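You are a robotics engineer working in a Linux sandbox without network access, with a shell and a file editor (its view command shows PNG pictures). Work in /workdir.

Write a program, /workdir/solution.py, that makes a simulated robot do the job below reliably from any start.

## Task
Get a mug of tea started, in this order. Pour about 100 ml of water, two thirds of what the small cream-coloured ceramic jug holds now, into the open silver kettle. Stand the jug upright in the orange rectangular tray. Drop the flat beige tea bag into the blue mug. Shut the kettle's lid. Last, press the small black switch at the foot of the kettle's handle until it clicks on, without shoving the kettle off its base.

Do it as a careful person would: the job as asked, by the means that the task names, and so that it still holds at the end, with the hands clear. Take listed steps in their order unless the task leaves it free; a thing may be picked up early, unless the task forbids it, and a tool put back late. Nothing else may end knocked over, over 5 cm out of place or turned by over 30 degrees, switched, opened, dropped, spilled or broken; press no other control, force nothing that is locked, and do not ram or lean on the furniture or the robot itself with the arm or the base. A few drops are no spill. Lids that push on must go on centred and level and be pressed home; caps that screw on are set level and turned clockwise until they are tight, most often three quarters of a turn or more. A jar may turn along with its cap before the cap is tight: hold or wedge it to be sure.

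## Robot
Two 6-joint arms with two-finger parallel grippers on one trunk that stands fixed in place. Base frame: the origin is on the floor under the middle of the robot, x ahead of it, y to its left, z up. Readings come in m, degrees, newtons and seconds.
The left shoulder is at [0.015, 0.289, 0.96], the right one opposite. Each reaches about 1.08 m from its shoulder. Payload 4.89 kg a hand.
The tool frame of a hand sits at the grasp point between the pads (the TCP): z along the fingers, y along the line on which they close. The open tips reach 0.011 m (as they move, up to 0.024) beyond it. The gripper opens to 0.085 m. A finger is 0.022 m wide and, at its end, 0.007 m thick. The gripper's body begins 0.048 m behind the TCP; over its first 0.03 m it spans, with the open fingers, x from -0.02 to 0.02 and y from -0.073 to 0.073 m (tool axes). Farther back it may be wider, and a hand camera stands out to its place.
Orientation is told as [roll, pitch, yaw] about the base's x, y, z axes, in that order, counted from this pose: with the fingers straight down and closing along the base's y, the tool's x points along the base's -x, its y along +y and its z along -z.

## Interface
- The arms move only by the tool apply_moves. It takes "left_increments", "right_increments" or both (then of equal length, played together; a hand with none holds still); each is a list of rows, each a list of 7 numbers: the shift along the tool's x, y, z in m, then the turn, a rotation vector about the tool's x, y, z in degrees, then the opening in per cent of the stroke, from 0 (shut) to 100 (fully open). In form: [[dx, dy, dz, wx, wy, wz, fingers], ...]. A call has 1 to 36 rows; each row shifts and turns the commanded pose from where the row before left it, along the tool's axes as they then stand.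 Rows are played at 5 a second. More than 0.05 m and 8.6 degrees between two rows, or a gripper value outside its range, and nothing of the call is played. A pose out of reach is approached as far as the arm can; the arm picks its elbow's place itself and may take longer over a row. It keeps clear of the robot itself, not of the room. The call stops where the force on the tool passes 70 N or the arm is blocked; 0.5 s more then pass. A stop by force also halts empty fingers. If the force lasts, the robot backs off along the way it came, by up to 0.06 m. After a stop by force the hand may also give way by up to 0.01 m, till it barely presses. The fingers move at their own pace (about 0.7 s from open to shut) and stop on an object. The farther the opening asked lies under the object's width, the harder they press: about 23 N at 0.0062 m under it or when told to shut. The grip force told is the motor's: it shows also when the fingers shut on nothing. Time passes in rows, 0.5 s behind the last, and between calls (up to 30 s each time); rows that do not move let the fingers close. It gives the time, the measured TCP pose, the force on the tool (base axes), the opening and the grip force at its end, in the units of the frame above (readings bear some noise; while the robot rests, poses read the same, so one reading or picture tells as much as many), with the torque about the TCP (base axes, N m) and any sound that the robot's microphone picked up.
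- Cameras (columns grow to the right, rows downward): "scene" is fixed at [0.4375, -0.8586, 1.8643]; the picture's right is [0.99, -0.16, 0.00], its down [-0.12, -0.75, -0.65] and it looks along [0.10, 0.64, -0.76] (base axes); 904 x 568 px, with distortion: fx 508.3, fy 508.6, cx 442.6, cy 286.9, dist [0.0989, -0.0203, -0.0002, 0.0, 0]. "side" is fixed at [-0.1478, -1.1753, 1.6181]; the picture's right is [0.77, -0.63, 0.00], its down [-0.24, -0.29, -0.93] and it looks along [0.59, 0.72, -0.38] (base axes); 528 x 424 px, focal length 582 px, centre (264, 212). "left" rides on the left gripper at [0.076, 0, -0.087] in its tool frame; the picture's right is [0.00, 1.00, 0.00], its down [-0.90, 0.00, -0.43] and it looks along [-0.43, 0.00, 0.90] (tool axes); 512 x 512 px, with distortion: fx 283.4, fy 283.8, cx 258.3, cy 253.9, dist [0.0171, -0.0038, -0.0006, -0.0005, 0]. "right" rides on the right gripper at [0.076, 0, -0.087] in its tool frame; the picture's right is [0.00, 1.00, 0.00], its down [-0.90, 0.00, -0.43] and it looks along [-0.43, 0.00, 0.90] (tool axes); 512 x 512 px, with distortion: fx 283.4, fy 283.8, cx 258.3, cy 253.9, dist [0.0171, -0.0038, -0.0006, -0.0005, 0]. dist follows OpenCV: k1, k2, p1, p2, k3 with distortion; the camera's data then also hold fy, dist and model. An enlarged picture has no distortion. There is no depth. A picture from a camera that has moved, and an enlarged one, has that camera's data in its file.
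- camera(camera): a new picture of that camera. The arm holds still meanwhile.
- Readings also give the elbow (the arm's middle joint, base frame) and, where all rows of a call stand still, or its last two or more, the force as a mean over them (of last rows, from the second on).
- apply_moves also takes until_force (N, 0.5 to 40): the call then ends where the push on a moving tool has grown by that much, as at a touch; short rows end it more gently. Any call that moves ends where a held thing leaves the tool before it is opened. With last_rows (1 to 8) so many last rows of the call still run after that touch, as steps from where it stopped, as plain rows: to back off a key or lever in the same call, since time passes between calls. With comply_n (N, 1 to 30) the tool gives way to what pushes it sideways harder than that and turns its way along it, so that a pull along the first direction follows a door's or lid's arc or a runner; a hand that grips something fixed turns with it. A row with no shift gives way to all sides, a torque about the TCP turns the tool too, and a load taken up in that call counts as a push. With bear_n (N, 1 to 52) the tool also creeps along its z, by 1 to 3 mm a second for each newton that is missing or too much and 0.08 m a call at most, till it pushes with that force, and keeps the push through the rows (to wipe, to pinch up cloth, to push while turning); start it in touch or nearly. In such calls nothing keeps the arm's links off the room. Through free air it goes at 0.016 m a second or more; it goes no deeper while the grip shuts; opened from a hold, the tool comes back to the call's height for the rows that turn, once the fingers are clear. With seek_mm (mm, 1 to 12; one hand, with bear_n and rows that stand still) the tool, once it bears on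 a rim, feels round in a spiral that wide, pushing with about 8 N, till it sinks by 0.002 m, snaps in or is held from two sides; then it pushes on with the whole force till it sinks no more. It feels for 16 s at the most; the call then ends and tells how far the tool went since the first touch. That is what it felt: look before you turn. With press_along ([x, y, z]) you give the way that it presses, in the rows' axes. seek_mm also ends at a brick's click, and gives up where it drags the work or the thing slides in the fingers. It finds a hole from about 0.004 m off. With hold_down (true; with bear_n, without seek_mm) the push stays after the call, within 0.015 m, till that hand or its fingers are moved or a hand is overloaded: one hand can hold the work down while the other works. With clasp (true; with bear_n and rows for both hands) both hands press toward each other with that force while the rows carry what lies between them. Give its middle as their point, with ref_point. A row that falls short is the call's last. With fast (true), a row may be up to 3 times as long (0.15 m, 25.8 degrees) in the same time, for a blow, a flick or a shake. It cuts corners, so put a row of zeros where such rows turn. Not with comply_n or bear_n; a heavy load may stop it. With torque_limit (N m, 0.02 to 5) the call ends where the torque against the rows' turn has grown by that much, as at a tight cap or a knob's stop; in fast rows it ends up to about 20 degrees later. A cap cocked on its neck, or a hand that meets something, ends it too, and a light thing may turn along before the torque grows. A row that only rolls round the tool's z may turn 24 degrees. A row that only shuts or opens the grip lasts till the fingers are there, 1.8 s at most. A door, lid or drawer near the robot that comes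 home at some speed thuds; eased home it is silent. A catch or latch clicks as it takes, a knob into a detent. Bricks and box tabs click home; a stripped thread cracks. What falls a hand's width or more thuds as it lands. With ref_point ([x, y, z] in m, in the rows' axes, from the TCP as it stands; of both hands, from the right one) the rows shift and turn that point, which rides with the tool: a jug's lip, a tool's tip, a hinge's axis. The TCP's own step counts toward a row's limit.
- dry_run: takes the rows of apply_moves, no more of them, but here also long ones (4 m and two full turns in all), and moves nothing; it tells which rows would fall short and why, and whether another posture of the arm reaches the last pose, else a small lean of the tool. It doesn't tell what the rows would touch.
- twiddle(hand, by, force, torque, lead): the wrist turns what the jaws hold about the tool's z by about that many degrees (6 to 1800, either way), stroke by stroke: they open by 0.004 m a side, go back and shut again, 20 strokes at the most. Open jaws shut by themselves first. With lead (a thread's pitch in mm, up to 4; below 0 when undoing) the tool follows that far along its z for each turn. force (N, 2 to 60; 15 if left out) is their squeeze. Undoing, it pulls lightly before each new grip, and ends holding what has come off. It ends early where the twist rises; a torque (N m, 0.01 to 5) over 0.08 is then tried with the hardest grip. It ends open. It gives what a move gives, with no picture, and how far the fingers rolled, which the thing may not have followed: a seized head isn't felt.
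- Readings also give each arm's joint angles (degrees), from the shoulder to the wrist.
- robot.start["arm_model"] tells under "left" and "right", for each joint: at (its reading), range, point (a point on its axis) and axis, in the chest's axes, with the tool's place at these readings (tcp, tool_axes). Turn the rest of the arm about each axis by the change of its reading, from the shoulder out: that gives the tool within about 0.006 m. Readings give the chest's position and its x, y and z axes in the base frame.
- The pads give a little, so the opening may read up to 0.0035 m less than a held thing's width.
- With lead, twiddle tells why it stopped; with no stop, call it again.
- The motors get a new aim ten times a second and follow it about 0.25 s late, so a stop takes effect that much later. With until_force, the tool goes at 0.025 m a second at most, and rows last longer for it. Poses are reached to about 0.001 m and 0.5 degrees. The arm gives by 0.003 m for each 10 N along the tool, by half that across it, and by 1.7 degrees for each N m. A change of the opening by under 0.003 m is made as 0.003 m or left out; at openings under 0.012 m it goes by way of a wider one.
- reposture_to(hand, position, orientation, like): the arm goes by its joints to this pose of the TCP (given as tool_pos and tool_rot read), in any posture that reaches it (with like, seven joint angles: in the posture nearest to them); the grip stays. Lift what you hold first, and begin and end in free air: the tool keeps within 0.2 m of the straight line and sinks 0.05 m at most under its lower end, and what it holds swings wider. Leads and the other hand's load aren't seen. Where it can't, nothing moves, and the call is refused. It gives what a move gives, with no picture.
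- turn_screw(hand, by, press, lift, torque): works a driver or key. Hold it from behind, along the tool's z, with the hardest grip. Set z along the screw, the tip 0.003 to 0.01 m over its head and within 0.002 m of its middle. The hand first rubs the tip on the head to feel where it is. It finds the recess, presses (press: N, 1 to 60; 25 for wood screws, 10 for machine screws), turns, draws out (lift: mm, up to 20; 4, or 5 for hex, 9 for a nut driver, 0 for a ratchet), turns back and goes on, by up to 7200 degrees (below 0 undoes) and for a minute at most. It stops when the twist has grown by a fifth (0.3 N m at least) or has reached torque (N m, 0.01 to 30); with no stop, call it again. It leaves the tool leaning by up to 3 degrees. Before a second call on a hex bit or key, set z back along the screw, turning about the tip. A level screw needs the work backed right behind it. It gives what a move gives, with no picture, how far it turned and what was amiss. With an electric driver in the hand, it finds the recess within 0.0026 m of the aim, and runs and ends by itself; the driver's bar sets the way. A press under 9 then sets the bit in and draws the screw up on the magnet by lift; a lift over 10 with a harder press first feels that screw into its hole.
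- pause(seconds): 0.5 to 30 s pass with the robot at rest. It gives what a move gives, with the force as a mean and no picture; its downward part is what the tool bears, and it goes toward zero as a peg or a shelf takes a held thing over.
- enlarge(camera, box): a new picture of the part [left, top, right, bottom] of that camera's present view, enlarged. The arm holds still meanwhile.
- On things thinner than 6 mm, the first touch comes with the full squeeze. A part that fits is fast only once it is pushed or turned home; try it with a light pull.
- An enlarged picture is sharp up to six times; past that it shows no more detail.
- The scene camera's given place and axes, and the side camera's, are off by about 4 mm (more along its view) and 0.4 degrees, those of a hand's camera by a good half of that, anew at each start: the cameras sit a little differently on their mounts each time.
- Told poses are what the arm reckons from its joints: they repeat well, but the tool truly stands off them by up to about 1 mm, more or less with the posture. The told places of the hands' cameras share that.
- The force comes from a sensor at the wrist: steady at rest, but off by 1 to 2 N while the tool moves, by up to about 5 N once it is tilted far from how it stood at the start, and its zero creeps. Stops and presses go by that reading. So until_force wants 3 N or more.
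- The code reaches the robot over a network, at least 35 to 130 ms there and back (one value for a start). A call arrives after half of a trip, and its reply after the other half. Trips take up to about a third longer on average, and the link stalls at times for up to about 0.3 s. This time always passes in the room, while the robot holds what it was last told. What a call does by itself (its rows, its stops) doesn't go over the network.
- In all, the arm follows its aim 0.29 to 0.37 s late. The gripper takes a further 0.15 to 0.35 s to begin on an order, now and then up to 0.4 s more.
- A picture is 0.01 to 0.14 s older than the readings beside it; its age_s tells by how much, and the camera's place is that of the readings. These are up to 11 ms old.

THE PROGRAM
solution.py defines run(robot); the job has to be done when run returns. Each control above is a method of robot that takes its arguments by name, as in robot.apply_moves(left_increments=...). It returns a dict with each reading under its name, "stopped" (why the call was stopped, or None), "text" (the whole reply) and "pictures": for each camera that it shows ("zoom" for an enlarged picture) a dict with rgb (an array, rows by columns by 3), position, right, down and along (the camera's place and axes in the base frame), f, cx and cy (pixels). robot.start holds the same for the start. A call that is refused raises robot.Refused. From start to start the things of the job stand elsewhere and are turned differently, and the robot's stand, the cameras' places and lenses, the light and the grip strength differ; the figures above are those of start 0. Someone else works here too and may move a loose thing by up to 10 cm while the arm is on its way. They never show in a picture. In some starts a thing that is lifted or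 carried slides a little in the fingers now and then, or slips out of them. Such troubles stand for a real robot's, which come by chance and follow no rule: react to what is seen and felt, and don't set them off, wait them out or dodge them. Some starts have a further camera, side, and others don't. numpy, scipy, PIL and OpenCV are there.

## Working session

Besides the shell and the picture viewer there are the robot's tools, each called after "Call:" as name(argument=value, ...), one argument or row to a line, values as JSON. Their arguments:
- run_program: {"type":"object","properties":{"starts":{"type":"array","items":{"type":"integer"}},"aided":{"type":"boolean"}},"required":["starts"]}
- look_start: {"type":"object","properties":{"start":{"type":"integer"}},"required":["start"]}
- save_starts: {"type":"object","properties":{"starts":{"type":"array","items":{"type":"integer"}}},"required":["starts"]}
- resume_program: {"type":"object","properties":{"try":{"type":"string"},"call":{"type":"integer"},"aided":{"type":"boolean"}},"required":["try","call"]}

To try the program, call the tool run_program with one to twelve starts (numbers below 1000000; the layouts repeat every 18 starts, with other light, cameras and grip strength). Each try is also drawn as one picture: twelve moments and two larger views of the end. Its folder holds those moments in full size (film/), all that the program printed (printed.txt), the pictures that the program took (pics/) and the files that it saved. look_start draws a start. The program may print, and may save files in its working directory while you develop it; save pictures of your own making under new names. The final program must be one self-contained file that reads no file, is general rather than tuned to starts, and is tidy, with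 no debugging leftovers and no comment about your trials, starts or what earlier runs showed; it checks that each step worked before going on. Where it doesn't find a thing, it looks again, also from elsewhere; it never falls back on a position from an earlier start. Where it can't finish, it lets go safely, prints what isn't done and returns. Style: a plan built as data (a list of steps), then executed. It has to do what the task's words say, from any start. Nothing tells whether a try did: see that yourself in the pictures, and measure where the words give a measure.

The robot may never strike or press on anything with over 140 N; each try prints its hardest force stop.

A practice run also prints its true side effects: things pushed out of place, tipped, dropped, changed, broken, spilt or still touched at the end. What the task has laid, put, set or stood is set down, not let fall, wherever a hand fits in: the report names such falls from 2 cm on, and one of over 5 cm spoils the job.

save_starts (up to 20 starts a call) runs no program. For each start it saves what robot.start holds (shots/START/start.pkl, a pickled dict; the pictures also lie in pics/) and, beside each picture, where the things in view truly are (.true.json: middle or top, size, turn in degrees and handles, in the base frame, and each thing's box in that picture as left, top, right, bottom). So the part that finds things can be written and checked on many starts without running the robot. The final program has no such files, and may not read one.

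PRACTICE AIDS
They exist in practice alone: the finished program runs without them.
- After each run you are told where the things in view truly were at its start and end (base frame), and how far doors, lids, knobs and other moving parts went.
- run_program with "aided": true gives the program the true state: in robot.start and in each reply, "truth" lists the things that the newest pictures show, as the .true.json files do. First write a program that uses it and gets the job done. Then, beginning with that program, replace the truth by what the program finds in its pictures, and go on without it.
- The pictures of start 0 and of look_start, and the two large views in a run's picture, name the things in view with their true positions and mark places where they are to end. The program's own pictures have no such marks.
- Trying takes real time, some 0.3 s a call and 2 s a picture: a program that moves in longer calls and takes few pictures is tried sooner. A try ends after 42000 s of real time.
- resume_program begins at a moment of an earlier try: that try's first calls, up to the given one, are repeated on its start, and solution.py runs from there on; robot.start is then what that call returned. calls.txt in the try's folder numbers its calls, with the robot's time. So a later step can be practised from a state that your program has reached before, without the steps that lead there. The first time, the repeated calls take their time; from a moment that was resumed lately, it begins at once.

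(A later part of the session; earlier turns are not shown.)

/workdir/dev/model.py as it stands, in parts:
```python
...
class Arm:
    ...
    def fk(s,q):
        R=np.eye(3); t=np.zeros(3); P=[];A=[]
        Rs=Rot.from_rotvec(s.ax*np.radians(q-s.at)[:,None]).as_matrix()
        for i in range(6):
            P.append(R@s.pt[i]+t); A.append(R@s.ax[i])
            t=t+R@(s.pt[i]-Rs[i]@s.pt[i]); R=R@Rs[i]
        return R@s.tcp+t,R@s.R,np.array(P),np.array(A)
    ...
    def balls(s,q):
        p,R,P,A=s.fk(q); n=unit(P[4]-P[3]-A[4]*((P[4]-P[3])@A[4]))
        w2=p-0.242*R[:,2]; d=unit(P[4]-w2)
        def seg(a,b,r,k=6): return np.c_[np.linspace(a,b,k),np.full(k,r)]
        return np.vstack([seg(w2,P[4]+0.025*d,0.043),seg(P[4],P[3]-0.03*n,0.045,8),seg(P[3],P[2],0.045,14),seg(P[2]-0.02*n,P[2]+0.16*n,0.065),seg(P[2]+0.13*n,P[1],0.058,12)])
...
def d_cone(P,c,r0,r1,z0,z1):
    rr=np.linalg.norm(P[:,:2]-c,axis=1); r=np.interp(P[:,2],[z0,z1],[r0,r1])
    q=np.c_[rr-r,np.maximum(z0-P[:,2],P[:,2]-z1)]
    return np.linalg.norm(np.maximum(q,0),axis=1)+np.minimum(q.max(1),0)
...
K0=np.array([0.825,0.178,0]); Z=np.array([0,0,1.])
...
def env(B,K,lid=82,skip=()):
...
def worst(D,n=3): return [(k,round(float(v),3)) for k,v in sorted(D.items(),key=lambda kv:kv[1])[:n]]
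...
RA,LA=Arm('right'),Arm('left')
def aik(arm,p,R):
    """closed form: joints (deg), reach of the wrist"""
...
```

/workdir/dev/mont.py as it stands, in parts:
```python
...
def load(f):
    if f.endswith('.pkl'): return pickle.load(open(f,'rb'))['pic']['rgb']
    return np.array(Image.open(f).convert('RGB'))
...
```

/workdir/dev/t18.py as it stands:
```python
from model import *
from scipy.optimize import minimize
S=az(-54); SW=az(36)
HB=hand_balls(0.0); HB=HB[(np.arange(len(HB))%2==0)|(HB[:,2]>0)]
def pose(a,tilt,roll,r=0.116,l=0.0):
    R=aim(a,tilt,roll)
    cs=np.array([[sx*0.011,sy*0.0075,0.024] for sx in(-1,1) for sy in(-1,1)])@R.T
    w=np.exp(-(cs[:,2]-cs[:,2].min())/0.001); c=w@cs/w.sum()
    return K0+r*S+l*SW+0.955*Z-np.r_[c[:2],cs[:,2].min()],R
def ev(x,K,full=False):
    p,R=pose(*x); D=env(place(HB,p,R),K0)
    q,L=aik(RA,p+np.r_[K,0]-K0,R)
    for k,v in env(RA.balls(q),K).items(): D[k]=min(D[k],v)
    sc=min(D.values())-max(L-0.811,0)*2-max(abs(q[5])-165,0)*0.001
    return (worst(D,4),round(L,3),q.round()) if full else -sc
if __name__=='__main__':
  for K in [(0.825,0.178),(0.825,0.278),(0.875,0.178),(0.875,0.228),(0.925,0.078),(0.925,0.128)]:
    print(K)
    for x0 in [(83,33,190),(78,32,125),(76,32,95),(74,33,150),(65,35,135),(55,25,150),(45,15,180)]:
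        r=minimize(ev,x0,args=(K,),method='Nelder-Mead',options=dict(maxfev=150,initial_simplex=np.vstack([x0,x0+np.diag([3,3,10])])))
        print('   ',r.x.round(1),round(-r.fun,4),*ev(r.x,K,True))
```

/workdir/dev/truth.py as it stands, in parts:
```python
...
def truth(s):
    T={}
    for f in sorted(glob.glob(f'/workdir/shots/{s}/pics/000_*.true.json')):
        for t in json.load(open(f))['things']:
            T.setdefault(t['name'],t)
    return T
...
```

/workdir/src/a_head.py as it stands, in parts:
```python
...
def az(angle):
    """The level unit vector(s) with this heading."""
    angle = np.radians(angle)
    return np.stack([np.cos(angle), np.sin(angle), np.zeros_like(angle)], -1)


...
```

```bash
cd /workdir; cat src/z_aid.py src/z_fake.py src/z_res.py; cat dev/base.py dev/model.py dev/truth.py
```

```text
# ================================================================ development aid
import pickle, sys
np.set_printoptions(precision=4, suppress=True)
TRUTH = {}; LOG = {'n': 0}
def absorb(reply):
    for t in reply.get('truth') or []:
        old = TRUTH.get(t['name'])
        if old and t['name'] in ('milk jug', 'parts tray', 'mug', 'tea bag', 'kettle') and apart(old['centre'], np.array(t['centre'])) > 0.012 and not (t['name'] == 'milk jug' and LOG['job'].holder) and old['centre'][2] < 1.04 and t['centre'][2] < 1.04:
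            print('   moved', t['name'], old['centre'], old.get('yaw'), '->', t['centre'], t.get('yaw'), 't', LOG['job'].reply['t'], 'L', LOG['job'].left.pos.round(2), 'R', LOG['job'].right.pos.round(2))
        TRUTH[t['name']] = t
def true_thing(name):
    t = TRUTH[name]; c = np.r_[t['centre'][:2], COUNTER]
    if name == 'milk jug': return Thing(c - 0.0125 * az(t['yaw'] + 90.), t['yaw'] + 90.)
    if name == 'kettle': return Thing(c - 0.0295 * az(t['yaw']), t['yaw'])
    if name == 'mug': return Thing(c - 0.0195 * az(t['yaw']), t['yaw'])
    if name == 'tea bag':
        q = np.array(t['corners']); d = max((q[0] - q[1], q[1] - q[2]), key=np.linalg.norm)
        return Thing(c, heading_of(d))
    return Thing(c, t['yaw'])
class Spy:
    def __init__(s, robot):
        s.r = robot; s.start = dict(robot.start); s.Refused = robot.Refused
        s.start.setdefault('arm_model', {'left': {'point': [[0.06, 0.42, 0]]}, 'right': {'point': [[0.06, -0.42, 0]]}})
    def __getattr__(s, k):
        f = getattr(s.r, k)
        def g(**kw):
            r = f(**kw); absorb(r)
            if k in ('camera', 'enlarge'):
                fs = []
                for i in range(1, 6): fs.append(sys._getframe(i).f_code.co_name)
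                tag = [fr for fr in fs if fr not in ('g', '<genexpr>', 'look', 'look_at', 'sight', '<lambda>', '<listcomp>')][0]
                if 'sight' in fs: tag += '-' + sys._getframe(fs.index('sight') + 1).f_locals['name'].split()[-1]
                p = r['pictures']['zoom' if k == 'enlarge' else kw['camera']]
                pickle.dump({'pic': p, 'cam': kw['camera'], 'truth': dict(TRUTH), 'seen': [t['name'] for t in r.get('truth') or []], 'held': LOG['job'].holder and LOG['job'].in_hand,
                             'state': {a: b for a, b in LOG['job'].reply.items() if a not in ('pictures', 'truth', 'arm_model')}}, open('%03d_%s_%s%s.pkl' % (LOG['n'], tag, kw['camera'][0], 'z' if k == 'enlarge' else ''), 'wb'))
                LOG['n'] += 1
            elif r.get('stopped') and 'as much as was asked' not in r['stopped']: print('   stop:', r['stopped'])
            if r.get('heard'): print('   heard', r['heard'], r['t'], r['right_wrist_force'], r['right_tool_pos'])
            return r
        return g
_init = Job.__init__
def init(self, robot):
    LOG['job'] = self; _init(self, Spy(robot)); absorb(robot.start)
Job.__init__ = init
LOOKS = {"jug": (JUG_HEIGHT, 0.05), "tray": (TRAY_HEIGHT, 0.24), "mug": (MUG_HEIGHT, 0.05), "tea bag": (BAG_HEIGHT, 0.06)}
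def faker(true_name, h):
    def f(view, near, within, hidden=None):
        if true_name not in TRUTH: return None
        t = true_thing(true_name); uv = view.project(t.at + h * Z); size = np.array(view.rgb.shape[1::-1])
        t.score = 1 / (1 + apart(t.at, near))
        return t if apart(t.at, near) < within and (uv > 0).all() and (uv < size).all() else None
    return f
find_jug, find_tray, find_mug, find_bag, find_kettle = faker('milk jug', 0.1), faker('parts tray', 0.04), faker('mug', 0.09), faker('tea bag', 0), faker('kettle', 0.1)
FINDERS = {"jug": find_jug, "tray": find_tray, "mug": find_mug, "tea bag": find_bag}
fit_kettle = lambda views, guess: true_thing('kettle')
bare = lambda view, at, r: at[0] > true_thing('kettle').at[0] - 0.32
def fit_held_jug(view, foot, axes):
    t = TRUTH['milk jug']; arm = LOG['job'].holder
    if t['tilt'] > 2 or abs(t['foot_top_z'][0] - foot[2]) > 0.003: print('   held', arm.side, 'open', arm.opening, 'tilt', t['tilt'], 'foot', t['foot_top_z'][0], 'model', round(foot[2], 4), 't', LOG['job'].reply['t'])
    return foot, axes
LEV = [0.057, 0.022]
water_level = lambda view, foot, axes: LEV.pop(0) if LEV else 0.022
def bag_in_mug(view, at): return apart(TRUTH['tea bag']['centre'], at) < 0.03 and TRUTH['tea bag']['centre'][2] < 0.99
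lid_gap = lambda view, kettle: 0
find_paddle = lambda view, paddle, heading: paddle
def prime(job):
    for c in ('scene', 'left', 'right'): job.look(c)
    job.see_all([])
PLAN[:] = [('prime', prime)] + PLAN[5:6]
import numpy as np, cv2, pickle
from scipy.spatial.transform import Rotation as Rot
DOWN = np.diag([-1.0, 1.0, -1.0])
def unit(v):
    v=np.asarray(v,float); return v/np.linalg.norm(v)
def rot(axis,deg): return Rot.from_rotvec(unit(axis)*np.radians(deg)).as_matrix()
def rpy(r,p,y): return Rot.from_euler('xyz',[r,p,y],degrees=True).as_matrix()@DOWN
def pose_of(s,h): return np.array(s[h+'_tool_pos'],float), rpy(*s[h+'_tool_rot'])
def rows_to(p0,R0,p1,R1,grip,step=0.04,turn=8.0):
    rv=Rot.from_matrix(R0.T@R1).as_rotvec()
    n=int(max(1,np.ceil(np.linalg.norm(p1-p0)/step),np.ceil(np.degrees(np.linalg.norm(rv))/turn)))
    rows=[]
    for i in range(n):
        R=R0@Rot.from_rotvec(rv*i/n).as_matrix()
        rows.append([*map(float,R.T@(p1-p0)/n),*map(float,np.degrees(rv)/n),float(grip)])
    return rows
class Bot:
    def __init__(s,robot):
        s.r=robot; s.s=robot.start; s.grip={'left':100,'right':100}; s.n=0; s.log=[]
    def pose(s,h): return pose_of(s.s,h)
    def go(s,h,p,R=None,grip=None,step=0.04,turn=8.0,**kw):
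        p0,R0=s.pose(h)
        if grip is not None: s.grip[h]=grip
        if R is None: R=R0
        rows=rows_to(p0,R0,np.array(p,float),R,s.grip[h],step,turn)
        for i in range(0,len(rows),36):
            s.s=s.r.apply_moves(**{h+'_increments':rows[i:i+36]},**kw)
            if s.s['stopped']: print('STOP',s.s['stopped']); break
        p1,R1=s.pose(h)
        print(h,'at',p1,'err',np.round(p1-p,4),round(np.degrees(Rot.from_matrix(R1.T@R).magnitude()),2),s.s[h+'_joint angles'],s.s[h+'_wrist_force'],s.s[h+'_opening'],'t',s.s['t'])
        return s.s
    def pic(s,cam,name,box=None):
        r=s.r.camera(camera=cam) if box is None else s.r.enlarge(camera=cam,box=list(box))
        p=r['pictures'][cam if box is None else 'zoom']
        pickle.dump({'pic':p,'state':{k:v for k,v in s.s.items() if k not in('pictures',)}},open(name+'.pkl','wb'))
        return p
def project(c,P):
    P=np.asarray(P,float)-c['position']
    z=P@c['along']; x=P@c['right']/z; y=P@c['down']/z
    d=c.get('dist')
    if d is not None:
        r2=x*x+y*y; k=1+d[0]*r2+d[1]*r2*r2
        x,y=x*k+2*d[2]*x*y+d[3]*(r2+2*x*x), y*k+d[2]*(r2+2*y*y)+2*d[3]*x*y
    return np.stack([c['f']*x+c['cx'],c.get('fy',c['f'])*y+c['cy']],-1)
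def ray(c,uv):
    uv=np.asarray(uv,float)
    K=np.array([[c['f'],0,c['cx']],[0,c.get('fy',c['f']),c['cy']],[0,0,1]])
    d=c.get('dist'); d=np.zeros(5) if d is None else np.array(d,float)
    n=cv2.undistortPoints(uv.reshape(-1,1,2),K,d).reshape(uv.shape)
    v=n[...,:1]*np.array(c['right'])+n[...,1:]*np.array(c['down'])+np.array(c['along'])
    return v/np.linalg.norm(v,axis=-1,keepdims=True)
def on_z(c,uv,z):
    v=ray(c,uv); return np.array(c['position'])+v*((z-c['position'][2])/v[...,2:])
def triang(obs):
    A=np.zeros((3,3)); b=np.zeros(3)
    for o,v in obs:
        M=np.eye(3)-np.outer(v,v); A+=M; b+=M@o
    P=np.linalg.solve(A,b)
    return P,[np.linalg.norm(np.cross(P-o,v)) for o,v in obs]
def cam_pose(eye,target,up=(0,0,1),flip=False):
    """tool pose that puts the hand camera at eye looking at target; camera below/behind unless flip"""
    a=unit(np.array(target,float)-eye); r=unit(np.cross(a,up))
    if not flip: r=-r
    d=np.cross(a,r)
    C=np.array([[0,1,0],[-0.903,0,-0.4295],[-0.4295,0,0.903]]).T
    R=np.array([r,d,a]).T@C.T
    return np.array(eye)-R@np.array([0.076,0,-0.087]),R
Z=np.array([0,0,1.])
def az(a): return np.array([np.cos(np.radians(a)),np.sin(np.radians(a)),0])
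def aim(azim,tilt,roll=0): return rot(Z,azim)@rot([0,1,0],tilt-90)@DOWN@rot(Z,roll)
def path_rows(p0,R0,poses,grip,step,turn):
    rows=[]
    for p,R in poses:
        rows+=rows_to(p0,R0,p,R,grip,step,turn); p0,R0=p,R
    return rows
def follow(b,h,poses,step=0.03,turn=6,grip=None,tail=0,**kw):
    if grip is not None: b.grip[h]=grip
    rows=path_rows(*b.pose(h),poses,b.grip[h],step,turn)+[[0]*6+[b.grip[h]]]*tail
    for i in range(0,len(rows),36):
        b.s=b.r.apply_moves(**{h+'_increments':rows[i:i+36]},**kw)
        if b.s['stopped']: print('STOP',b.s['stopped']); break
    extra={k:v for k,v in b.s.items() if k not in('text','pictures','truth','stopped') and not k.startswith(('left','right','chest'))}
    print(h,'at',b.s[h+'_tool_pos'],'err',np.round(b.pose(h)[0]-poses[-1][0],4),'F',b.s[h+'_wrist_force'],b.s.get(h+'_mean force'),'open',b.s[h+'_opening'],b.s[h+'_gripper_force'],extra)
def things(b,cam='scene'):
    r=b.r.camera(camera=cam); return {t['name']:t for t in r['truth']}
"""offline kinematics and clearance model"""
import sys; sys.path.insert(0,'/workdir/dev')
from base import *; from truth import start
np.set_printoptions(precision=3,suppress=True,linewidth=150)
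AM=start(0)['arm_model']; IDX=[0,1,3,4,5,6]
class Arm:
    def __init__(s,h):
        m=AM[h]; s.at=np.array(m['at'])[IDX]; s.rng=np.array(m['range'])[IDX]
        s.pt=np.array(m['point'])[IDX]+[0,0,0.96]; s.ax=np.array([unit(a) for a in np.array(m['axis'])[IDX]])
        s.tcp=np.array(m['tcp'])+[0,0,0.96]; s.R=Rot.from_matrix(np.array(m['tool_axes']).T).as_matrix(); s.side=1 if h=='left' else -1
    def fk(s,q):
        R=np.eye(3); t=np.zeros(3); P=[];A=[]
        Rs=Rot.from_rotvec(s.ax*np.radians(q-s.at)[:,None]).as_matrix()
        for i in range(6):
            P.append(R@s.pt[i]+t); A.append(R@s.ax[i])
            t=t+R@(s.pt[i]-Rs[i]@s.pt[i]); R=R@Rs[i]
        return R@s.tcp+t,R@s.R,np.array(P),np.array(A)
    def ik(s,p,R,q,it=60):
        q=np.array(q,float)
        for _ in range(it):
            p1,R1,P,A=s.fk(q)
            e=np.r_[p-p1,0.3*Rot.from_matrix(R@R1.T).as_rotvec()]
            if np.linalg.norm(e)<2e-4: break
            J=np.vstack([np.cross(A,p1-P).T,0.3*A.T])
            dq=np.degrees(J.T@np.linalg.solve(J@J.T+1e-4*np.eye(6),e))
            q=np.clip(q+dq*min(1,20/np.abs(dq).max()),s.rng[:,0],s.rng[:,1])
        return q,np.linalg.norm(e)
    def balls(s,q):
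        p,R,P,A=s.fk(q); n=unit(P[4]-P[3]-A[4]*((P[4]-P[3])@A[4]))
        w2=p-0.242*R[:,2]; d=unit(P[4]-w2)
        def seg(a,b,r,k=6): return np.c_[np.linspace(a,b,k),np.full(k,r)]
        return np.vstack([seg(w2,P[4]+0.025*d,0.043),seg(P[4],P[3]-0.03*n,0.045,8),seg(P[3],P[2],0.045,14),seg(P[2]-0.02*n,P[2]+0.16*n,0.065),seg(P[2]+0.13*n,P[1],0.058,12)])
def box_pts(lo,hi,d=0.008):
    g=[np.linspace(a,b,max(2,int((b-a)/d)+1)) for a,b in zip(lo,hi)]
    G=np.stack(np.meshgrid(*g,indexing='ij'),-1); m=np.ones(G.shape[:3],bool); m[1:-1,1:-1,1:-1]=False
    return G[m]
def hand_balls(w,pads=True):
    ang=np.arcsin(0.037/0.05715)-np.arcsin((w/2-0.0055)/0.05715)
    r2=lambda v:np.array([v[0]*np.cos(ang)-v[1]*np.sin(ang),v[0]*np.sin(ang)+v[1]*np.cos(ang)])
    Pk=np.array([0.0127,0.0614])+r2([0.037,0.0436]); Q=np.array([0.0306,0.0549])+r2([0.0315,-0.0041]); C=Q+r2([0.0061,0.0471])
    tip=Pk[1]+0.0443; B=[]
    def link(a,b,hw,r):
        for yz in np.linspace(a,b,max(2,int(np.linalg.norm(np.subtract(a,b))/0.005))):
            for x in np.linspace(-hw+r,hw-r,3):
                for sg in(1,-1): B.append([x,sg*yz[0],yz[1]-0.138,r])
    link([0.0127,0.0614],Pk,0.0195,0.006); link([0.0306,0.0549],Q,0.0135,0.006); link(Q,C,0.0135,0.007); link(C,Pk,0.0135,0.006)
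    if pads:
        link([w/2+0.0035,tip-0.0035],[w/2+0.0035,tip-0.034],0.011,0.0035); link([w/2+0.0105,tip-0.013],[w/2+0.0105,tip-0.04],0.008,0.0035)
    for P in (box_pts([-0.017,-0.02,-0.1],[0.017,0.02,-0.045]),box_pts([-0.02,-0.04,-0.1],[0.02,0.04,-0.06]),box_pts([-0.058,-0.02,-0.116],[-0.028,0.02,-0.077]),
              box_pts([-0.015,-0.016,-0.013],[0.015,0.016,0.013])@rot([0,1,0],-25.4).T+[0.080,0,-0.095]):
        B+=list(np.c_[P,np.zeros(len(P))])
    for z in np.arange(-0.125,-0.27,-0.012): B.append([0,0,z,0.039])
    for a in np.linspace(0,6.28,24): B.append([0.0375*np.cos(a),0.0375*np.sin(a),-0.1,0])
    for t in np.linspace(0,1,5): B.append([0.037+0.03*t,0,-0.118+0.016*t,0.007])
    return np.array(B)
JUG=np.array([(0.027,0),(0.0357,0.0235),(0.0342,0.036),(0.0304,0.059),(0.027,0.076),(0.033,0.101)])
def jug_balls(hdirs=()):
    z=np.linspace(0,0.101,14); r=np.interp(z,JUG[:,1],JUG[:,0]); a=np.linspace(0,6.28,24)
    B=[[ri*np.cos(t),ri*np.sin(t),zi,0] for zi,ri in zip(z,r) for t in a]
    for h in hdirs:
        for ri,zi in HANDLE: B.append([ri*np.cos(np.radians(h)),ri*np.sin(np.radians(h)),zi,0.004])
    return np.array(B)
HANDLE=np.vstack([np.linspace(a,b,5) for a,b in zip([(0.03,0.083),(0.048,0.083),(0.0565,0.075),(0.0565,0.05),(0.05,0.04)],[(0.048,0.083),(0.0565,0.075),(0.0565,0.05),(0.05,0.04),(0.035,0.033)])])
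def place(B,p,R): return np.c_[B[:,:3]@R.T+p,B[:,3]]
def d_box(P,c,size,yaw):
    q=np.abs((P-c)@rot([0,0,1],yaw))-np.array(size)/2
def d_cone(P,c,r0,r1,z0,z1):
    rr=np.linalg.norm(P[:,:2]-c,axis=1); r=np.interp(P[:,2],[z0,z1],[r0,r1])
    q=np.c_[rr-r,np.maximum(z0-P[:,2],P[:,2]-z1)]
def d_line(P,pts,r):
    D=[]
    for a,b in zip(pts[:-1],pts[1:]):
        t=np.clip((P-a)@(b-a)/((b-a)@(b-a)),0,1); D.append(np.linalg.norm(P-a-t[:,None]*(b-a),axis=1))
    return np.min(D,0)-r
K0=np.array([0.825,0.178,0]); Z=np.array([0,0,1.])
def az(a): return np.array([np.cos(np.radians(a)),np.sin(np.radians(a)),0])
H=az(-78); W=az(12)
def env(B,K,lid=82,skip=()):
    P=B[:,:3]-(np.r_[K[:2],0]-K0); D={}
    D['table']=d_box(P,[0.75,-0.5,0.46],[0.6,2.1,0.92],0)
    D['cupboard']=d_box(P,[0.88,-0.06,1.85],[0.35,1.22,0.8],0)
    D['cupb_handle']=d_line(P,np.array([[0.672,-0.28,1.528],[0.672,0.5,1.528]]),0.008)
    D['hood']=d_box(P,[0.80,-0.97,1.8],[0.5,0.6,0.45],0)
    D['wall']=1.05-P[:,0]
    D['kettle']=np.minimum(d_cone(P,K0[:2],0.08,0.054,0.96,1.12),d_cone(P,K0[:2],0.0915,0.0915,0.92,0.943))
    D['spout']=d_line(P,np.array([K0-0.06*H+1.118*Z,K0-0.055*H+1.09*Z]),0.01)
    D['handle']=d_line(P,np.array([K0+r*H+z*Z for r,z in[(0.055,1.108),(0.095,1.104),(0.114,1.088),(0.125,1.057),(0.122,1.02),(0.112,0.998),(0.079,0.969)]]),0.012)
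    t=np.radians(lid); d=-H*np.cos(t)+Z*np.sin(t); n=H*np.sin(t)+Z*np.cos(t); Q=P-(K0+0.056*H+1.125*Z)
    L=np.c_[Q@d-0.056,Q@W,Q@n]; D['lid']=np.minimum(np.maximum(d_cone(L,[0,0],0.054,0.05,-0.01,0.008),L[:,0]-0.042),np.minimum(d_cone(L,[0,0],0.04,0.03,0.008,0.016),d_cone(L,[0.013,0],0.012,0.012,0.008,0.028)))
    D['cup1']=d_cone(P,[0.765,-0.072],0.027,0.036,0.92,1.015); D['cup2']=d_cone(P,[0.865,-0.128],0.027,0.036,0.92,1.015); D['cup3']=d_cone(P,[0.885,-0.427],0.027,0.036,0.92,1.015)
    D['bottle']=np.minimum(d_cone(P,[0.975,-0.053],0.039,0.039,0.92,1.13),d_cone(P,[0.975,-0.053],0.039,0.017,1.13,1.211))
    D['teabox']=d_box(P,[0.885,-0.202,0.957],[0.062,0.06,0.075],-72); D['filter']=d_box(P,[0.998,-0.165,1.007],[0.105,0.04,0.175],-88)
    D['jar']=d_cone(P,[0.955,-0.272],0.036,0.036,0.92,1.111); D['dish']=d_cone(P,[0.655,0.188],0.052,0.052,0.92,0.958)
    D['tissue1']=d_box(P,[0.782,0.45,1.0],[0.25,0.12,0.166],-87); D['tissue2']=d_box(P,[0.942,0.425,1.013],[0.25,0.12,0.186],-104)
    D['cord']=d_line(P,np.array([[0.902,0.133,0.927],[0.96,0.15,0.927],[1.02,0.154,0.96],[1.025,0.16,1.08]]),0.004)
    return {k:(v-B[:,3]).min() for k,v in D.items() if k not in skip}
def worst(D,n=3): return [(k,round(float(v),3)) for k,v in sorted(D.items(),key=lambda kv:kv[1])[:n]]
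def aim(azim,tilt,roll=0):
    """tool pointing towards azim, tilt degrees below the horizon, camera underneath at roll 0"""
    return rot(Z,azim)@rot([0,1,0],tilt-90)@DOWN@rot(Z,roll)
RA,LA=Arm('right'),Arm('left')
def aik(arm,p,R):
    """closed form: joints (deg), reach of the wrist"""
    s=-arm.side; b=np.array([0.06,0.42*arm.side,0.96]); z=R[:,2]; w=p-0.242*z-b
    psi=np.degrees(np.arctan2(w[1],w[0])-s*np.arcsin(0.1338/np.hypot(w[0],w[1]))); f=az(psi); n=az(psi+90)
    d5=unit(np.cross(z,n)); w1=w-0.1*d5; r,h=w1@f,w1[2]; L=np.hypot(r,h); Lc=min(L,0.8168)
    el=np.degrees(np.arccos(np.clip((Lc**2-0.425**2-0.392**2)/(2*0.425*0.392),-1,1)))
    sh=90-np.degrees(np.arctan2(h,r)+np.arccos(np.clip((Lc**2+0.425**2-0.392**2)/(2*0.425*Lc),-1,1)))
    pitch=np.degrees(np.arctan2(d5[2],d5@f)); j5=np.degrees(np.arccos(s*(z@n)))
    j6=s*np.degrees(np.arctan2(R[:,0]@np.cross(d5,z),-R[:,0]@d5))
    return np.array([s*psi,sh,el,sh+el+pitch,j5,j6]),L
def aikf(arm,p,R):
    """flipped wrist"""
    s=-arm.side; b=np.array([0.06,0.42*arm.side,0.96]); z=R[:,2]; w=p-0.242*z-b
    psi=np.degrees(np.arctan2(w[1],w[0])-s*np.arcsin(0.1338/np.hypot(w[0],w[1]))); f=az(psi); n=az(psi+90)
    d5=-unit(np.cross(z,n)); w1=w-0.1*d5; r,h=w1@f,w1[2]; L=np.hypot(r,h); Lc=min(L,0.8168)
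    el=np.degrees(np.arccos(np.clip((Lc**2-0.425**2-0.392**2)/(2*0.425*0.392),-1,1)))
    sh=90-np.degrees(np.arctan2(h,r)+np.arccos(np.clip((Lc**2+0.425**2-0.392**2)/(2*0.425*Lc),-1,1)))
    pitch=np.degrees(np.arctan2(d5[2],d5@f)); j5=-np.degrees(np.arccos(s*(z@n)))
    j6=s*np.degrees(np.arctan2(R[:,0]@np.cross(d5,z),-R[:,0]@d5))
    return np.array([s*psi,sh,el,(sh+el+pitch+80)%360-80,j5,j6]),L
import json,glob,pickle,sys
def truth(s):
    T={}
    for f in sorted(glob.glob(f'/workdir/shots/{s}/pics/000_*.true.json')):
        for t in json.load(open(f))['things']:
            T.setdefault(t['name'],t)
    return T
def start(s):
    return pickle.load(open(f'/workdir/shots/{s}/start.pkl','rb'))
if __name__=='__main__':
  for s in range(18):
    T=truth(s); S=start(s)
    print('==',s,[k for k in S['pictures']], S['left_tool_pos'],S['right_tool_pos'],S['chest position'], S['pictures']['scene']['position'])
    for n,t in T.items():
        print('   ',n,{k:v for k,v in t.items() if k not in('name','box','tilt','moves','corners')})
```

```bash
cd /workdir; cat src/build.sh; ls runs/009_start109 runs/009_start109/film runs/009_start109/pics | head -150; cat runs/009_start109/printed.txt; tail -30 runs/009_start109/calls.txt | cut -c1-250; cat dev/t17.py dev/t19.py dev/mont.py dev/chan.py
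```

```text
#!/bin/bash
cd /workdir/src
cat a_head.py b_view.py c_steps.py "$@" > ../solution.py
python3 -m py_compile ../solution.py && echo built
runs/009_start109:
000_search_rz.pkl
001_search_rz.pkl
002_search_lz.pkl
003_locate_kettle_lz.pkl
004_locate_kettle_lz.pkl
005_locate_kettle_lz.pkl
006_inspect-jug_rz.pkl
007_confirm-jug_rz.pkl
008_inspect-jug_rz.pkl
009_confirm-jug_lz.pkl
010_check_hold_lz.pkl
011_check_hold_lz.pkl
012_check_hold_lz.pkl
013_check_hold_lz.pkl
014_inspect-tray_rz.pkl
015_inspect-jug_rz.pkl
016_confirm-jug_rz.pkl
017_check_hold_rz.pkl
018_jug_to_tray_r.pkl
019_check_hold_rz.pkl
020_check_hold_rz.pkl
021_inspect-jug_rz.pkl
022_inspect-tray_rz.pkl
023_inspect-mug_lz.pkl
024_inspect-bag_lz.pkl
025_confirm-bag_lz.pkl
026_bag_to_mug_l.pkl
027_inspect-mug_lz.pkl
028_bag_to_mug_lz.pkl
029_locate_kettle_rz.pkl
030_locate_kettle_rz.pkl
031_shut_lid_rz.pkl
032_press_switch_rz.pkl
033_press_switch_rz.pkl
034_press_switch_rz.pkl
035_press_switch_rz.pkl
calls.txt
film
film.png
pics
printed.txt
solution.py

runs/009_start109/film:
00_0s.png
01_24s.png
02_43s.png
03_69s.png
04_100s.png
05_125s.png
06_159s.png
07_188s.png
08_239s.png
09_299s.png
10_355s.png
11_436s.png

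runs/009_start109/pics:
000_left.json
000_left.png
000_right.json
000_right.png
000_scene.json
000_scene.png
000_side.json
000_side.png
004_zoom.json
004_zoom.png
006_zoom.json
006_zoom.png
010_zoom.json
010_zoom.png
013_zoom.json
013_zoom.png
015_zoom.json
015_zoom.png
018_zoom.json
018_zoom.png
023_zoom.json
023_zoom.png
027_zoom.json
027_zoom.png
041_zoom.json
041_zoom.png
048_zoom.json
048_zoom.png
053_zoom.json
053_zoom.png
058_zoom.json
058_zoom.png
068_zoom.json
068_zoom.png
072_zoom.json
072_zoom.png
082_zoom.json
082_zoom.png
086_zoom.json
086_zoom.png
091_zoom.json
091_zoom.png
095_zoom.json
095_zoom.png
099_right.json
099_right.png
100_zoom.json
100_zoom.png
102_zoom.json
102_zoom.png
112_zoom.json
112_zoom.png
115_zoom.json
115_zoom.png
120_zoom.json
120_zoom.png
124_zoom.json
124_zoom.png
128_zoom.json
128_zoom.png
140_left.json
140_left.png
148_zoom.json
148_zoom.png
149_zoom.json
149_zoom.png
154_zoom.json
154_zoom.png
156_zoom.json
156_zoom.png
178_zoom.json
178_zoom.png
183_zoom.json
183_zoom.png
223_zoom.json
223_zoom.png
259_zoom.json
259_zoom.png
280_zoom.json
280_zoom.png
water 147.6635929879351 48.442395325290065 73.49487477412524
water 45.49798735102352 48.442395325290065 73.49487477412524
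   held left open 0.0571 tilt 5 foot 0.945 model 0.9507 t 110.7
   moved tea bag [0.63, 0.421, 0.998] None -> [0.628, 0.434, 0.939] None t 208.3 L [0.63 0.42 1.02] R [ 0.34 -0.52  1.29]
   heard click 254.8 [0.8, -0.6, 15.4] [0.8611, 0.2289, 1.1728]
   stop: stopped in row 24 (right hand): the arm was blocked (forearm on something outside); the commanded pose is now the measured one
   stop: stopped in row 1 (right hand): the arm was blocked (forearm on something outside); the commanded pose is now the measured one
Trouble while trying to press the kettle's switch: the right arm was stopped: stopped in row 1 (right hand): the arm was blocked (forearm on something outside); the commanded pose is now the measured one 301.9
   stop: stopped in row 25 (right hand): the arm was blocked (forearm on something outside); the commanded pose is now the measured one
   stop: stopped in row 1 (right hand): the arm was blocked (forearm on something outside); the commanded pose is now the measured one
Trouble while trying to press the kettle's switch: the right arm was stopped: stopped in row 1 (right hand): the arm was blocked (forearm on something outside); the commanded pose is now the measured one 347.7
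   stop: stopped in row 1 (right hand): the arm was blocked (forearm on something outside); the commanded pose is now the measured one
Trouble while trying to press the kettle's switch: the right arm was stopped: stopped in row 1 (right hand): the arm was blocked (forearm on something outside); the commanded pose is now the measured one 379.4
   stop: stopped in row 21 (right hand): the arm was blocked (forearm on something outside); the commanded pose is now the measured one
   stop: stopped in row 1 (right hand): the arm was blocked (forearm on something outside); the commanded pose is now the measured one
Trouble while trying to press the kettle's switch: the right arm was stopped: stopped in row 1 (right hand): the arm was blocked (forearm on something outside); the commanded pose is now the measured one 431.1
251 406.4 s apply_moves
252 407.3 s apply_moves
253 408.2 s apply_moves
254 409.1 s apply_moves
255 410.1 s apply_moves
256 411.0 s apply_moves
257 411.9 s apply_moves
258 412.8 s apply_moves
259 413.7 s apply_moves
260 414.6 s apply_moves
261 415.5 s apply_moves
262 416.4 s apply_moves
263 417.3 s apply_moves
264 418.4 s apply_moves
265 419.3 s apply_moves
266 420.2 s apply_moves
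267 421.1 s apply_moves
268 422.0 s apply_moves
269 422.9 s apply_moves
270 423.8 s apply_moves
271 424.7 s apply_moves
272 425.6 s apply_moves
273 426.6 s apply_moves
274 427.5 s apply_moves
275 428.4 s apply_moves
276 429.3 s apply_moves
277 431.1 s apply_moves
278 433.2 s apply_moves
279 434.7 s apply_moves
280 436.0 s apply_moves
from model import *
import sys
S=az(-54); SW=az(36)
HB=hand_balls(0.0); HB=HB[(np.arange(len(HB))%2==0)|(HB[:,2]>0)]
def pose(a,tilt,roll,r=0.117,l=0.0):
    R=aim(a,tilt,roll)
    cs=np.array([[sx*0.011,sy*0.0075,0.024] for sx in(-1,1) for sy in(-1,1)])@R.T
    w=np.exp(-(cs[:,2]-cs[:,2].min())/0.001); c=w@cs/w.sum()
    return K0+r*S+l*SW+0.955*Z-np.r_[c[:2],cs[:,2].min()],R
KS=[(0.825,0.078),(0.825,0.178),(0.825,0.278),(0.875,0.128),(0.875,0.228),(0.925,0.078)]
res={K:[] for K in KS}
for a in list(range(0,121,5)):
  for tilt in range(20,71,5):
    p,R=pose(a,tilt,90)
    if min(aik(RA,p+np.r_[K,0]-K0,R)[1] for K in KS)>0.82: continue
    for roll in range(-180,180,15):
        p,R=pose(a,tilt,roll); D=env(place(HB,p,R),K0)
        if min(D.values())<0.002: continue
        for K in KS:
            q,L=aik(RA,p+np.r_[K,0]-K0,R)
            if L>0.812 or abs(q[5])>172: continue
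            E=dict(D)
            for k,v in env(RA.balls(q),K).items(): E[k]=min(E[k],v)
            res[K].append((round(min(E.values()),4),a,tilt,roll,round(L,3),worst(E),q.round()))
for K in KS:
    print(K)
    for r in sorted(res[K],key=lambda r:-r[0])[:6]: print('  ',*r)
from t18 import *
for K,a in(((0.875,0.228),75.5),((0.825,0.178),79.5)):
    p,R=pose(a,33.5,132); out=[]
    for da in(-30,-20,-10,0,10):
        for el in(35,45,55,65,75,85):
            d=-az(a+da)*np.cos(np.radians(el))+Z*np.sin(np.radians(el)); w=[];Ls=[]
            for s in np.arange(0,0.2,0.015):
                pp=p+0.014*Z+s*d; D=env(place(HB,pp,R),K0); q,L=aik(RA,pp+np.r_[K,0]-K0,R)
                for k,v in env(RA.balls(q),K).items(): D[k]=min(D[k],v)
                w.append(worst(D,1)[0]); Ls.append(L)
            out.append((round(np.mean([min(x[1],0.025) for x in w]),4),da,el,round(max(Ls),3),[x[0][:2]+str(int(x[1]*1000)) for x in w]))
    for o in sorted(out,reverse=True)[:8]: print(*o)
    print()
import sys,pickle,numpy as np,cv2
from PIL import Image
def load(f):
    if f.endswith('.pkl'): return pickle.load(open(f,'rb'))['pic']['rgb']
    return np.array(Image.open(f).convert('RGB'))
def mont(ims,out,cols=3,size=512,gamma=1.0):
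    rows=(len(ims)+cols-1)//cols
    hs=[]
    sc=[]
    for a in ims:
        k=size/max(a.shape[:2]); a=cv2.resize(a,None,fx=k,fy=k,interpolation=cv2.INTER_AREA if k<1 else cv2.INTER_CUBIC)
        if gamma!=1: a=(255*(a/255.)**gamma).astype(np.uint8)
        sc.append(a)
    H=max(a.shape[0] for a in sc)
    M=np.zeros((rows*H,cols*size,3),np.uint8)
    for i,a in enumerate(sc):
        M[(i//cols)*H:(i//cols)*H+a.shape[0],(i%cols)*size:(i%cols)*size+a.shape[1]]=a[:,:size]
    Image.fromarray(M).save(out)
if __name__=='__main__':
    out,cols,size,g=sys.argv[1:5]
    ims=[load(f) for f in sys.argv[5:]]; print([a.shape for a in ims])
    mont(ims,out,int(cols),int(size),float(g))
import sys,pickle,glob,cv2,numpy as np
sys.path.insert(0,'/workdir/dev'); from mont import *
def chans(a,s=1.0):
    L=np.log(cv2.GaussianBlur(a.astype(np.float32),(0,0),s)+8)
    g=L[...,1]-(L[...,0]+L[...,2])/2; w=L[...,0]-L[...,2]
    f=lambda x,k:np.repeat(np.clip(128+(x-np.median(x))*k,0,255).astype(np.uint8)[...,None],3,2)
    return f(g,1800),f(w,600)
if __name__=='__main__':
    ims=[load(f) for f in sys.argv[1:]]
    C=[chans(a) for a in ims]
    mont(ims+[c[0] for c in C]+[c[1] for c in C],'/workdir/view/a.png',len(ims),min(420,1900//len(ims)))
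```

```bash
cd /workdir; python3 dev/mont.py view/a.png 2 900 1 runs/009_start109/film/09_299s.png runs/009_start109/film/10_355s.png; python3 - <<'E'
import pickle
for n in ('032_press_switch_rz','033_press_switch_rz'):
    d=pickle.load(open('runs/009_start109/%s.pkl'%n,'rb')); s=d['state']
    print({k:v for k,v in s.items() if k.startswith('right')})
for k,t in d['truth'].items(): print(k,t['centre'],t.get('size'),t.get('yaw'))
E
cat dev/t18.py
```

```text
[(400, 640, 3), (400, 640, 3)]
{'right_tool_pos': [0.9256, 0.0368, 1.0778], 'right_tool_rot': [47.9, 34.0, -41.3], 'right_wrist_force': [1.2, -1.6, 1.7], 'right_ft_torque': [-0.07, 0.1, 0.14], 'right_opening': 0.0, 'right_gripper_force': 18.9, 'right_joint angles': [8.8, 60.0, 0.0, 31.7, 122.3, 40.2, 80.0], 'right_elbow': [0.423, -0.357, 1.1729], "right joints allow a turn about the tool's z of": [90.0, -250.0]}
{'right_tool_pos': [0.9257, 0.0373, 1.0775], 'right_tool_rot': [48.3, 34.0, -41.0], 'right_wrist_force': [0.2, -1.4, 1.8], 'right_ft_torque': [-0.11, 0.02, 0.04], 'right_opening': 0.0, 'right_gripper_force': 19.6, 'right_joint angles': [8.8, 60.0, 0.0, 31.9, 122.9, 40.0, 80.2], 'right_elbow': [0.4229, -0.357, 1.1732], "right joints allow a turn about the tool's z of": [90.0, -250.0]}
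milk jug [0.637, -0.283, 0.974] [0.071, 0.096, 0.101] -114.0
kettle [0.881, 0.199, 1.031] [0.219, 0.16, 0.19] -78.0
parts tray [0.64, -0.28, 0.94] [0.14, 0.2, 0.04] 0.0
tea bag [0.628, 0.434, 0.939] None None
mug [0.63, 0.401, 0.966] [0.117, 0.078, 0.092] -90.0
kettle lid [0.876, 0.225, 1.125] None None
kettle switch [0.94, 0.138, 0.958] None None
plastic cup [0.815, -0.022, 0.968] [0.072, 0.068, 0.095] -90.0
teaspoon [0.799, -0.246, 0.923] [0.026, 0.134, 0.006] -28.0
sugar dish [0.705, 0.238, 0.939] [0.104, 0.101, 0.038] -90.0
wipes pack [0.832, 0.505, 1.054] [0.23, 0.12, 0.058] -88.0
tissue box [0.992, 0.475, 1.062] [0.25, 0.12, 0.088] -104.0
kettle base [0.875, 0.228, 0.931] [0.183, 0.183, 0.023] -78.0
kettle base plug [1.08, 0.21, 1.1] [0.036, 0.04, 0.043] -90.0
cutlery drawer [0.712, 0.3, 0.783] None None
lid [1.025, -0.003, 1.203] [0.034, 0.034, 0.016] -80.0
juice bottle [1.025, -0.003, 1.064] [0.078, 0.078, 0.288] -80.0
tea box [0.935, -0.152, 0.957] [0.062, 0.06, 0.075] -72.0
utensil drawer [0.712, -0.3, 0.783] None None
kettle base cord [1.04, 0.206, 0.965] None None
biscuit bag [1.01, -0.312, 1.007] [0.078, 0.05, 0.175] -75.0
coffee jar [1.005, -0.222, 1.014] [0.076, 0.076, 0.188] -78.0
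filter box [1.048, -0.115, 1.007] [0.105, 0.04, 0.175] -88.0
from model import *
from scipy.optimize import minimize
S=az(-54); SW=az(36)
HB=hand_balls(0.0); HB=HB[(np.arange(len(HB))%2==0)|(HB[:,2]>0)]
def pose(a,tilt,roll,r=0.116,l=0.0):
    R=aim(a,tilt,roll)
    cs=np.array([[sx*0.011,sy*0.0075,0.024] for sx in(-1,1) for sy in(-1,1)])@R.T
    w=np.exp(-(cs[:,2]-cs[:,2].min())/0.001); c=w@cs/w.sum()
    return K0+r*S+l*SW+0.955*Z-np.r_[c[:2],cs[:,2].min()],R
def ev(x,K,full=False):
    p,R=pose(*x); D=env(place(HB,p,R),K0)
    q,L=aik(RA,p+np.r_[K,0]-K0,R)
    for k,v in env(RA.balls(q),K).items(): D[k]=min(D[k],v)
    sc=min(D.values())-max(L-0.811,0)*2-max(abs(q[5])-165,0)*0.001
    return (worst(D,4),round(L,3),q.round()) if full else -sc
if __name__=='__main__':
  for K in [(0.825,0.178),(0.825,0.278),(0.875,0.178),(0.875,0.228),(0.925,0.078),(0.925,0.128)]:
    print(K)
    for x0 in [(83,33,190),(78,32,125),(76,32,95),(74,33,150),(65,35,135),(55,25,150),(45,15,180)]:
        r=minimize(ev,x0,args=(K,),method='Nelder-Mead',options=dict(maxfev=150,initial_simplex=np.vstack([x0,x0+np.diag([3,3,10])])))
        print('   ',r.x.round(1),round(-r.fun,4),*ev(r.x,K,True))
```

View /workdir/view/a.png

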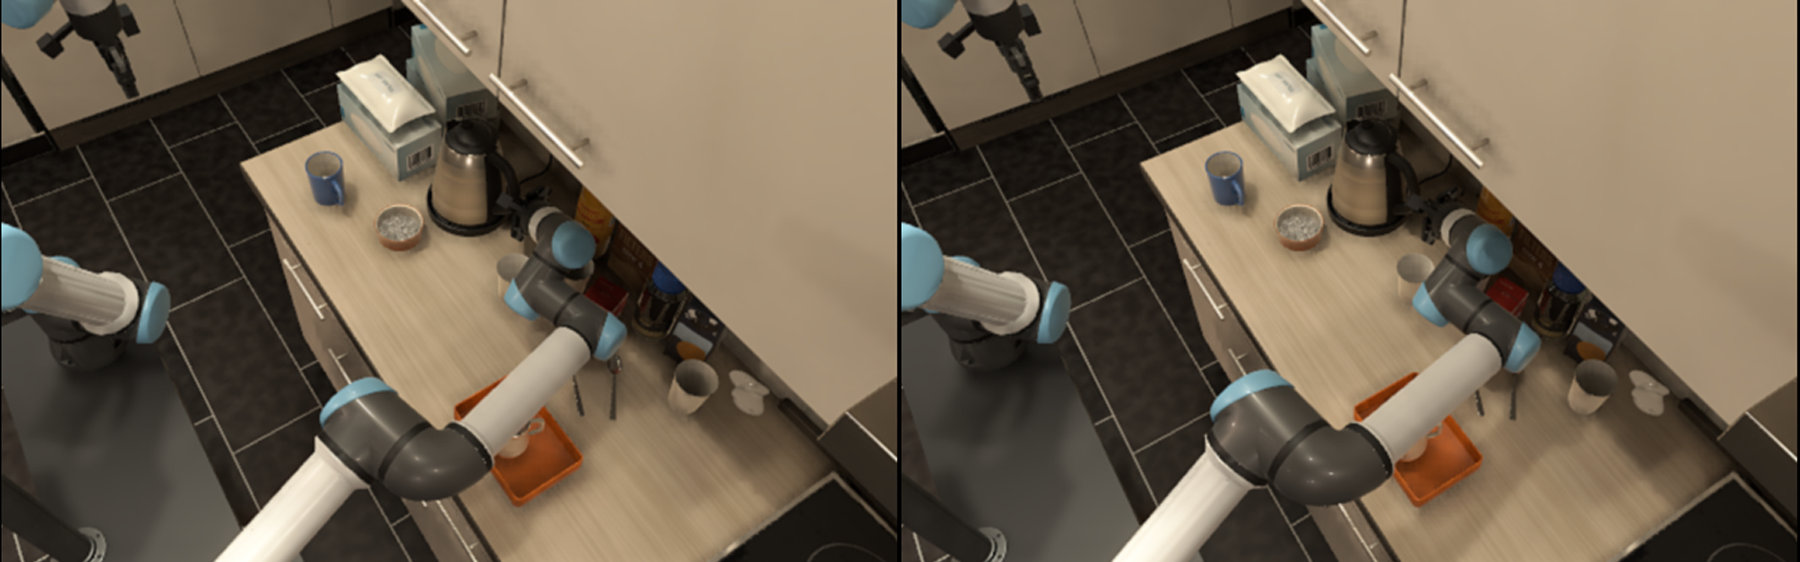

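```bash
cd /workdir/dev; cat > t20.py <<'E'
from t18 import *
from truth import truth
K=(0.875,0.228)
for a in (79.5,77.5,75.5,73.5):
    p,R=pose(a,33.5,132,0.117); q,L=aik(RA,p+np.r_[K,0]-K0,R); B=RA.balls(q)
    P=RA.fk(q)[2]
    print(a,round(L,3),q.round(),'jug',(d_cone(B[:,:3],[0.642,-0.272],0.033,0.033,0.92,1.028)-B[:,3]).min().round(3),P[2],P[3],worst(env(B,K)))
for s in range(18):
    T=truth(s); k=np.array(T['kettle']['centre'])-0.0295*az(-78)
    print(s,k[:2],'tray',T['parts tray']['centre'][:2],T['parts tray']['yaw'],'jug',T['milk jug']['centre'][:2],T['milk jug']['yaw'],'mug',T['mug']['centre'][:2],T['mug']['yaw'],'bag',T['tea bag']['centre'][:2])
E
python3 t20.py
```

```text
79.5 0.82 [ 14.  82.   3. 116.  40.  81.] jug -0.037 [ 0.467 -0.314  1.021] [ 0.846 -0.221  1.06 ] [('cup1', 0.014), ('cup2', 0.029), ('table', 0.04)]
77.5 0.815 [ 14.  80.   7. 121.  42.  84.] jug -0.029 [ 0.464 -0.313  1.036] [ 0.844 -0.219  1.057] [('cup1', 0.01), ('cup2', 0.029), ('teabox', 0.051)]
75.5 0.811 [ 14.  77.  14. 127.  43.  87.] jug -0.017 [ 0.459 -0.312  1.058] [ 0.839 -0.216  1.054] [('cup1', 0.008), ('cup2', 0.031), ('teabox', 0.052)]
73.5 0.807 [ 14.  75.  18. 131.  44.  89.] jug -0.012 [ 0.456 -0.311  1.071] [ 0.835 -0.214  1.051] [('cup1', 0.005), ('cup2', 0.034), ('teabox', 0.054)]
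0 [0.825 0.128] tray [0.614, -0.518] 68.0 jug [0.526, -0.176] -4.0 mug [0.583, 0.374] -72.0 bag [0.55, -0.02]
1 [0.875 0.228] tray [0.64, -0.28] 0.0 jug [0.653, -0.06] -90.0 mug [0.63, 0.401] -90.0 bag [0.6, 0.08]
2 [0.825 0.178] tray [0.551, -0.43] -5.0 jug [0.517, -0.106] 125.0 mug [0.5, 0.508] -7.0 bag [0.55, 0.03]
3 [0.825 0.178] tray [0.667, -0.512] -110.0 jug [0.491, -0.245] -6.0 mug [0.567, 0.426] -125.0 bag [0.55, 0.03]
4 [0.925 0.078] tray [0.679, -0.467] 6.0 jug [0.633, -0.287] -107.0 mug [0.618, 0.397] 9.0 bag [0.65, -0.07]
5 [0.825 0.178] tray [0.606, -0.452] -166.0 jug [0.559, -0.185] 139.0 mug [0.551, 0.351] -47.0 bag [0.55, 0.03]
6 [0.825 0.278] tray [0.682, -0.438] -81.0 jug [0.52, 0.045] 13.0 mug [0.523, 0.263] 133.0 bag [0.55, 0.13]
7 [0.875 0.178] tray [0.613, -0.34] 149.0 jug [0.577, -0.073] -125.0 mug [0.624, 0.436] -144.0 bag [0.6, 0.03]
8 [0.875 0.228] tray [0.627, -0.477] 45.0 jug [0.629, -0.083] 29.0 mug [0.552, 0.238] 40.0 bag [0.6, 0.08]
9 [0.825 0.078] tray [0.559, -0.568] 117.0 jug [0.593, -0.163] -17.0 mug [0.535, 0.27] -150.0 bag [0.55, -0.07]
10 [0.825 0.178] tray [0.576, -0.452] 101.0 jug [0.557, -0.149] 64.0 mug [0.587, 0.465] 55.0 bag [0.55, 0.03]
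11 [0.875 0.128] tray [0.581, -0.377] 13.0 jug [0.588, -0.175] 17.0 mug [0.575, 0.435] -89.0 bag [0.6, -0.02]
12 [0.825 0.178] tray [0.59, -0.33] 0.0 jug [0.603, -0.11] -90.0 mug [0.58, 0.351] -90.0 bag [0.55, 0.03]
13 [0.825 0.128] tray [0.531, -0.391] -15.0 jug [0.65, -0.015] 155.0 mug [0.632, 0.417] -13.0 bag [0.55, -0.02]
14 [0.825 0.178] tray [0.56, -0.439] 93.0 jug [0.492, -0.101] 3.0 mug [0.546, 0.439] 19.0 bag [0.55, 0.03]
15 [0.825 0.228] tray [0.508, -0.41] -6.0 jug [0.636, -0.087] 165.0 mug [0.574, 0.531] 25.0 bag [0.55, 0.08]
16 [0.825 0.178] tray [0.561, -0.531] 143.0 jug [0.552, -0.153] 120.0 mug [0.53, 0.466] 75.0 bag [0.55, 0.03]
17 [0.875 0.178] tray [0.588, -0.53] 75.0 jug [0.632, -0.212] -149.0 mug [0.653, 0.446] 149.0 bag [0.6, 0.03]
```

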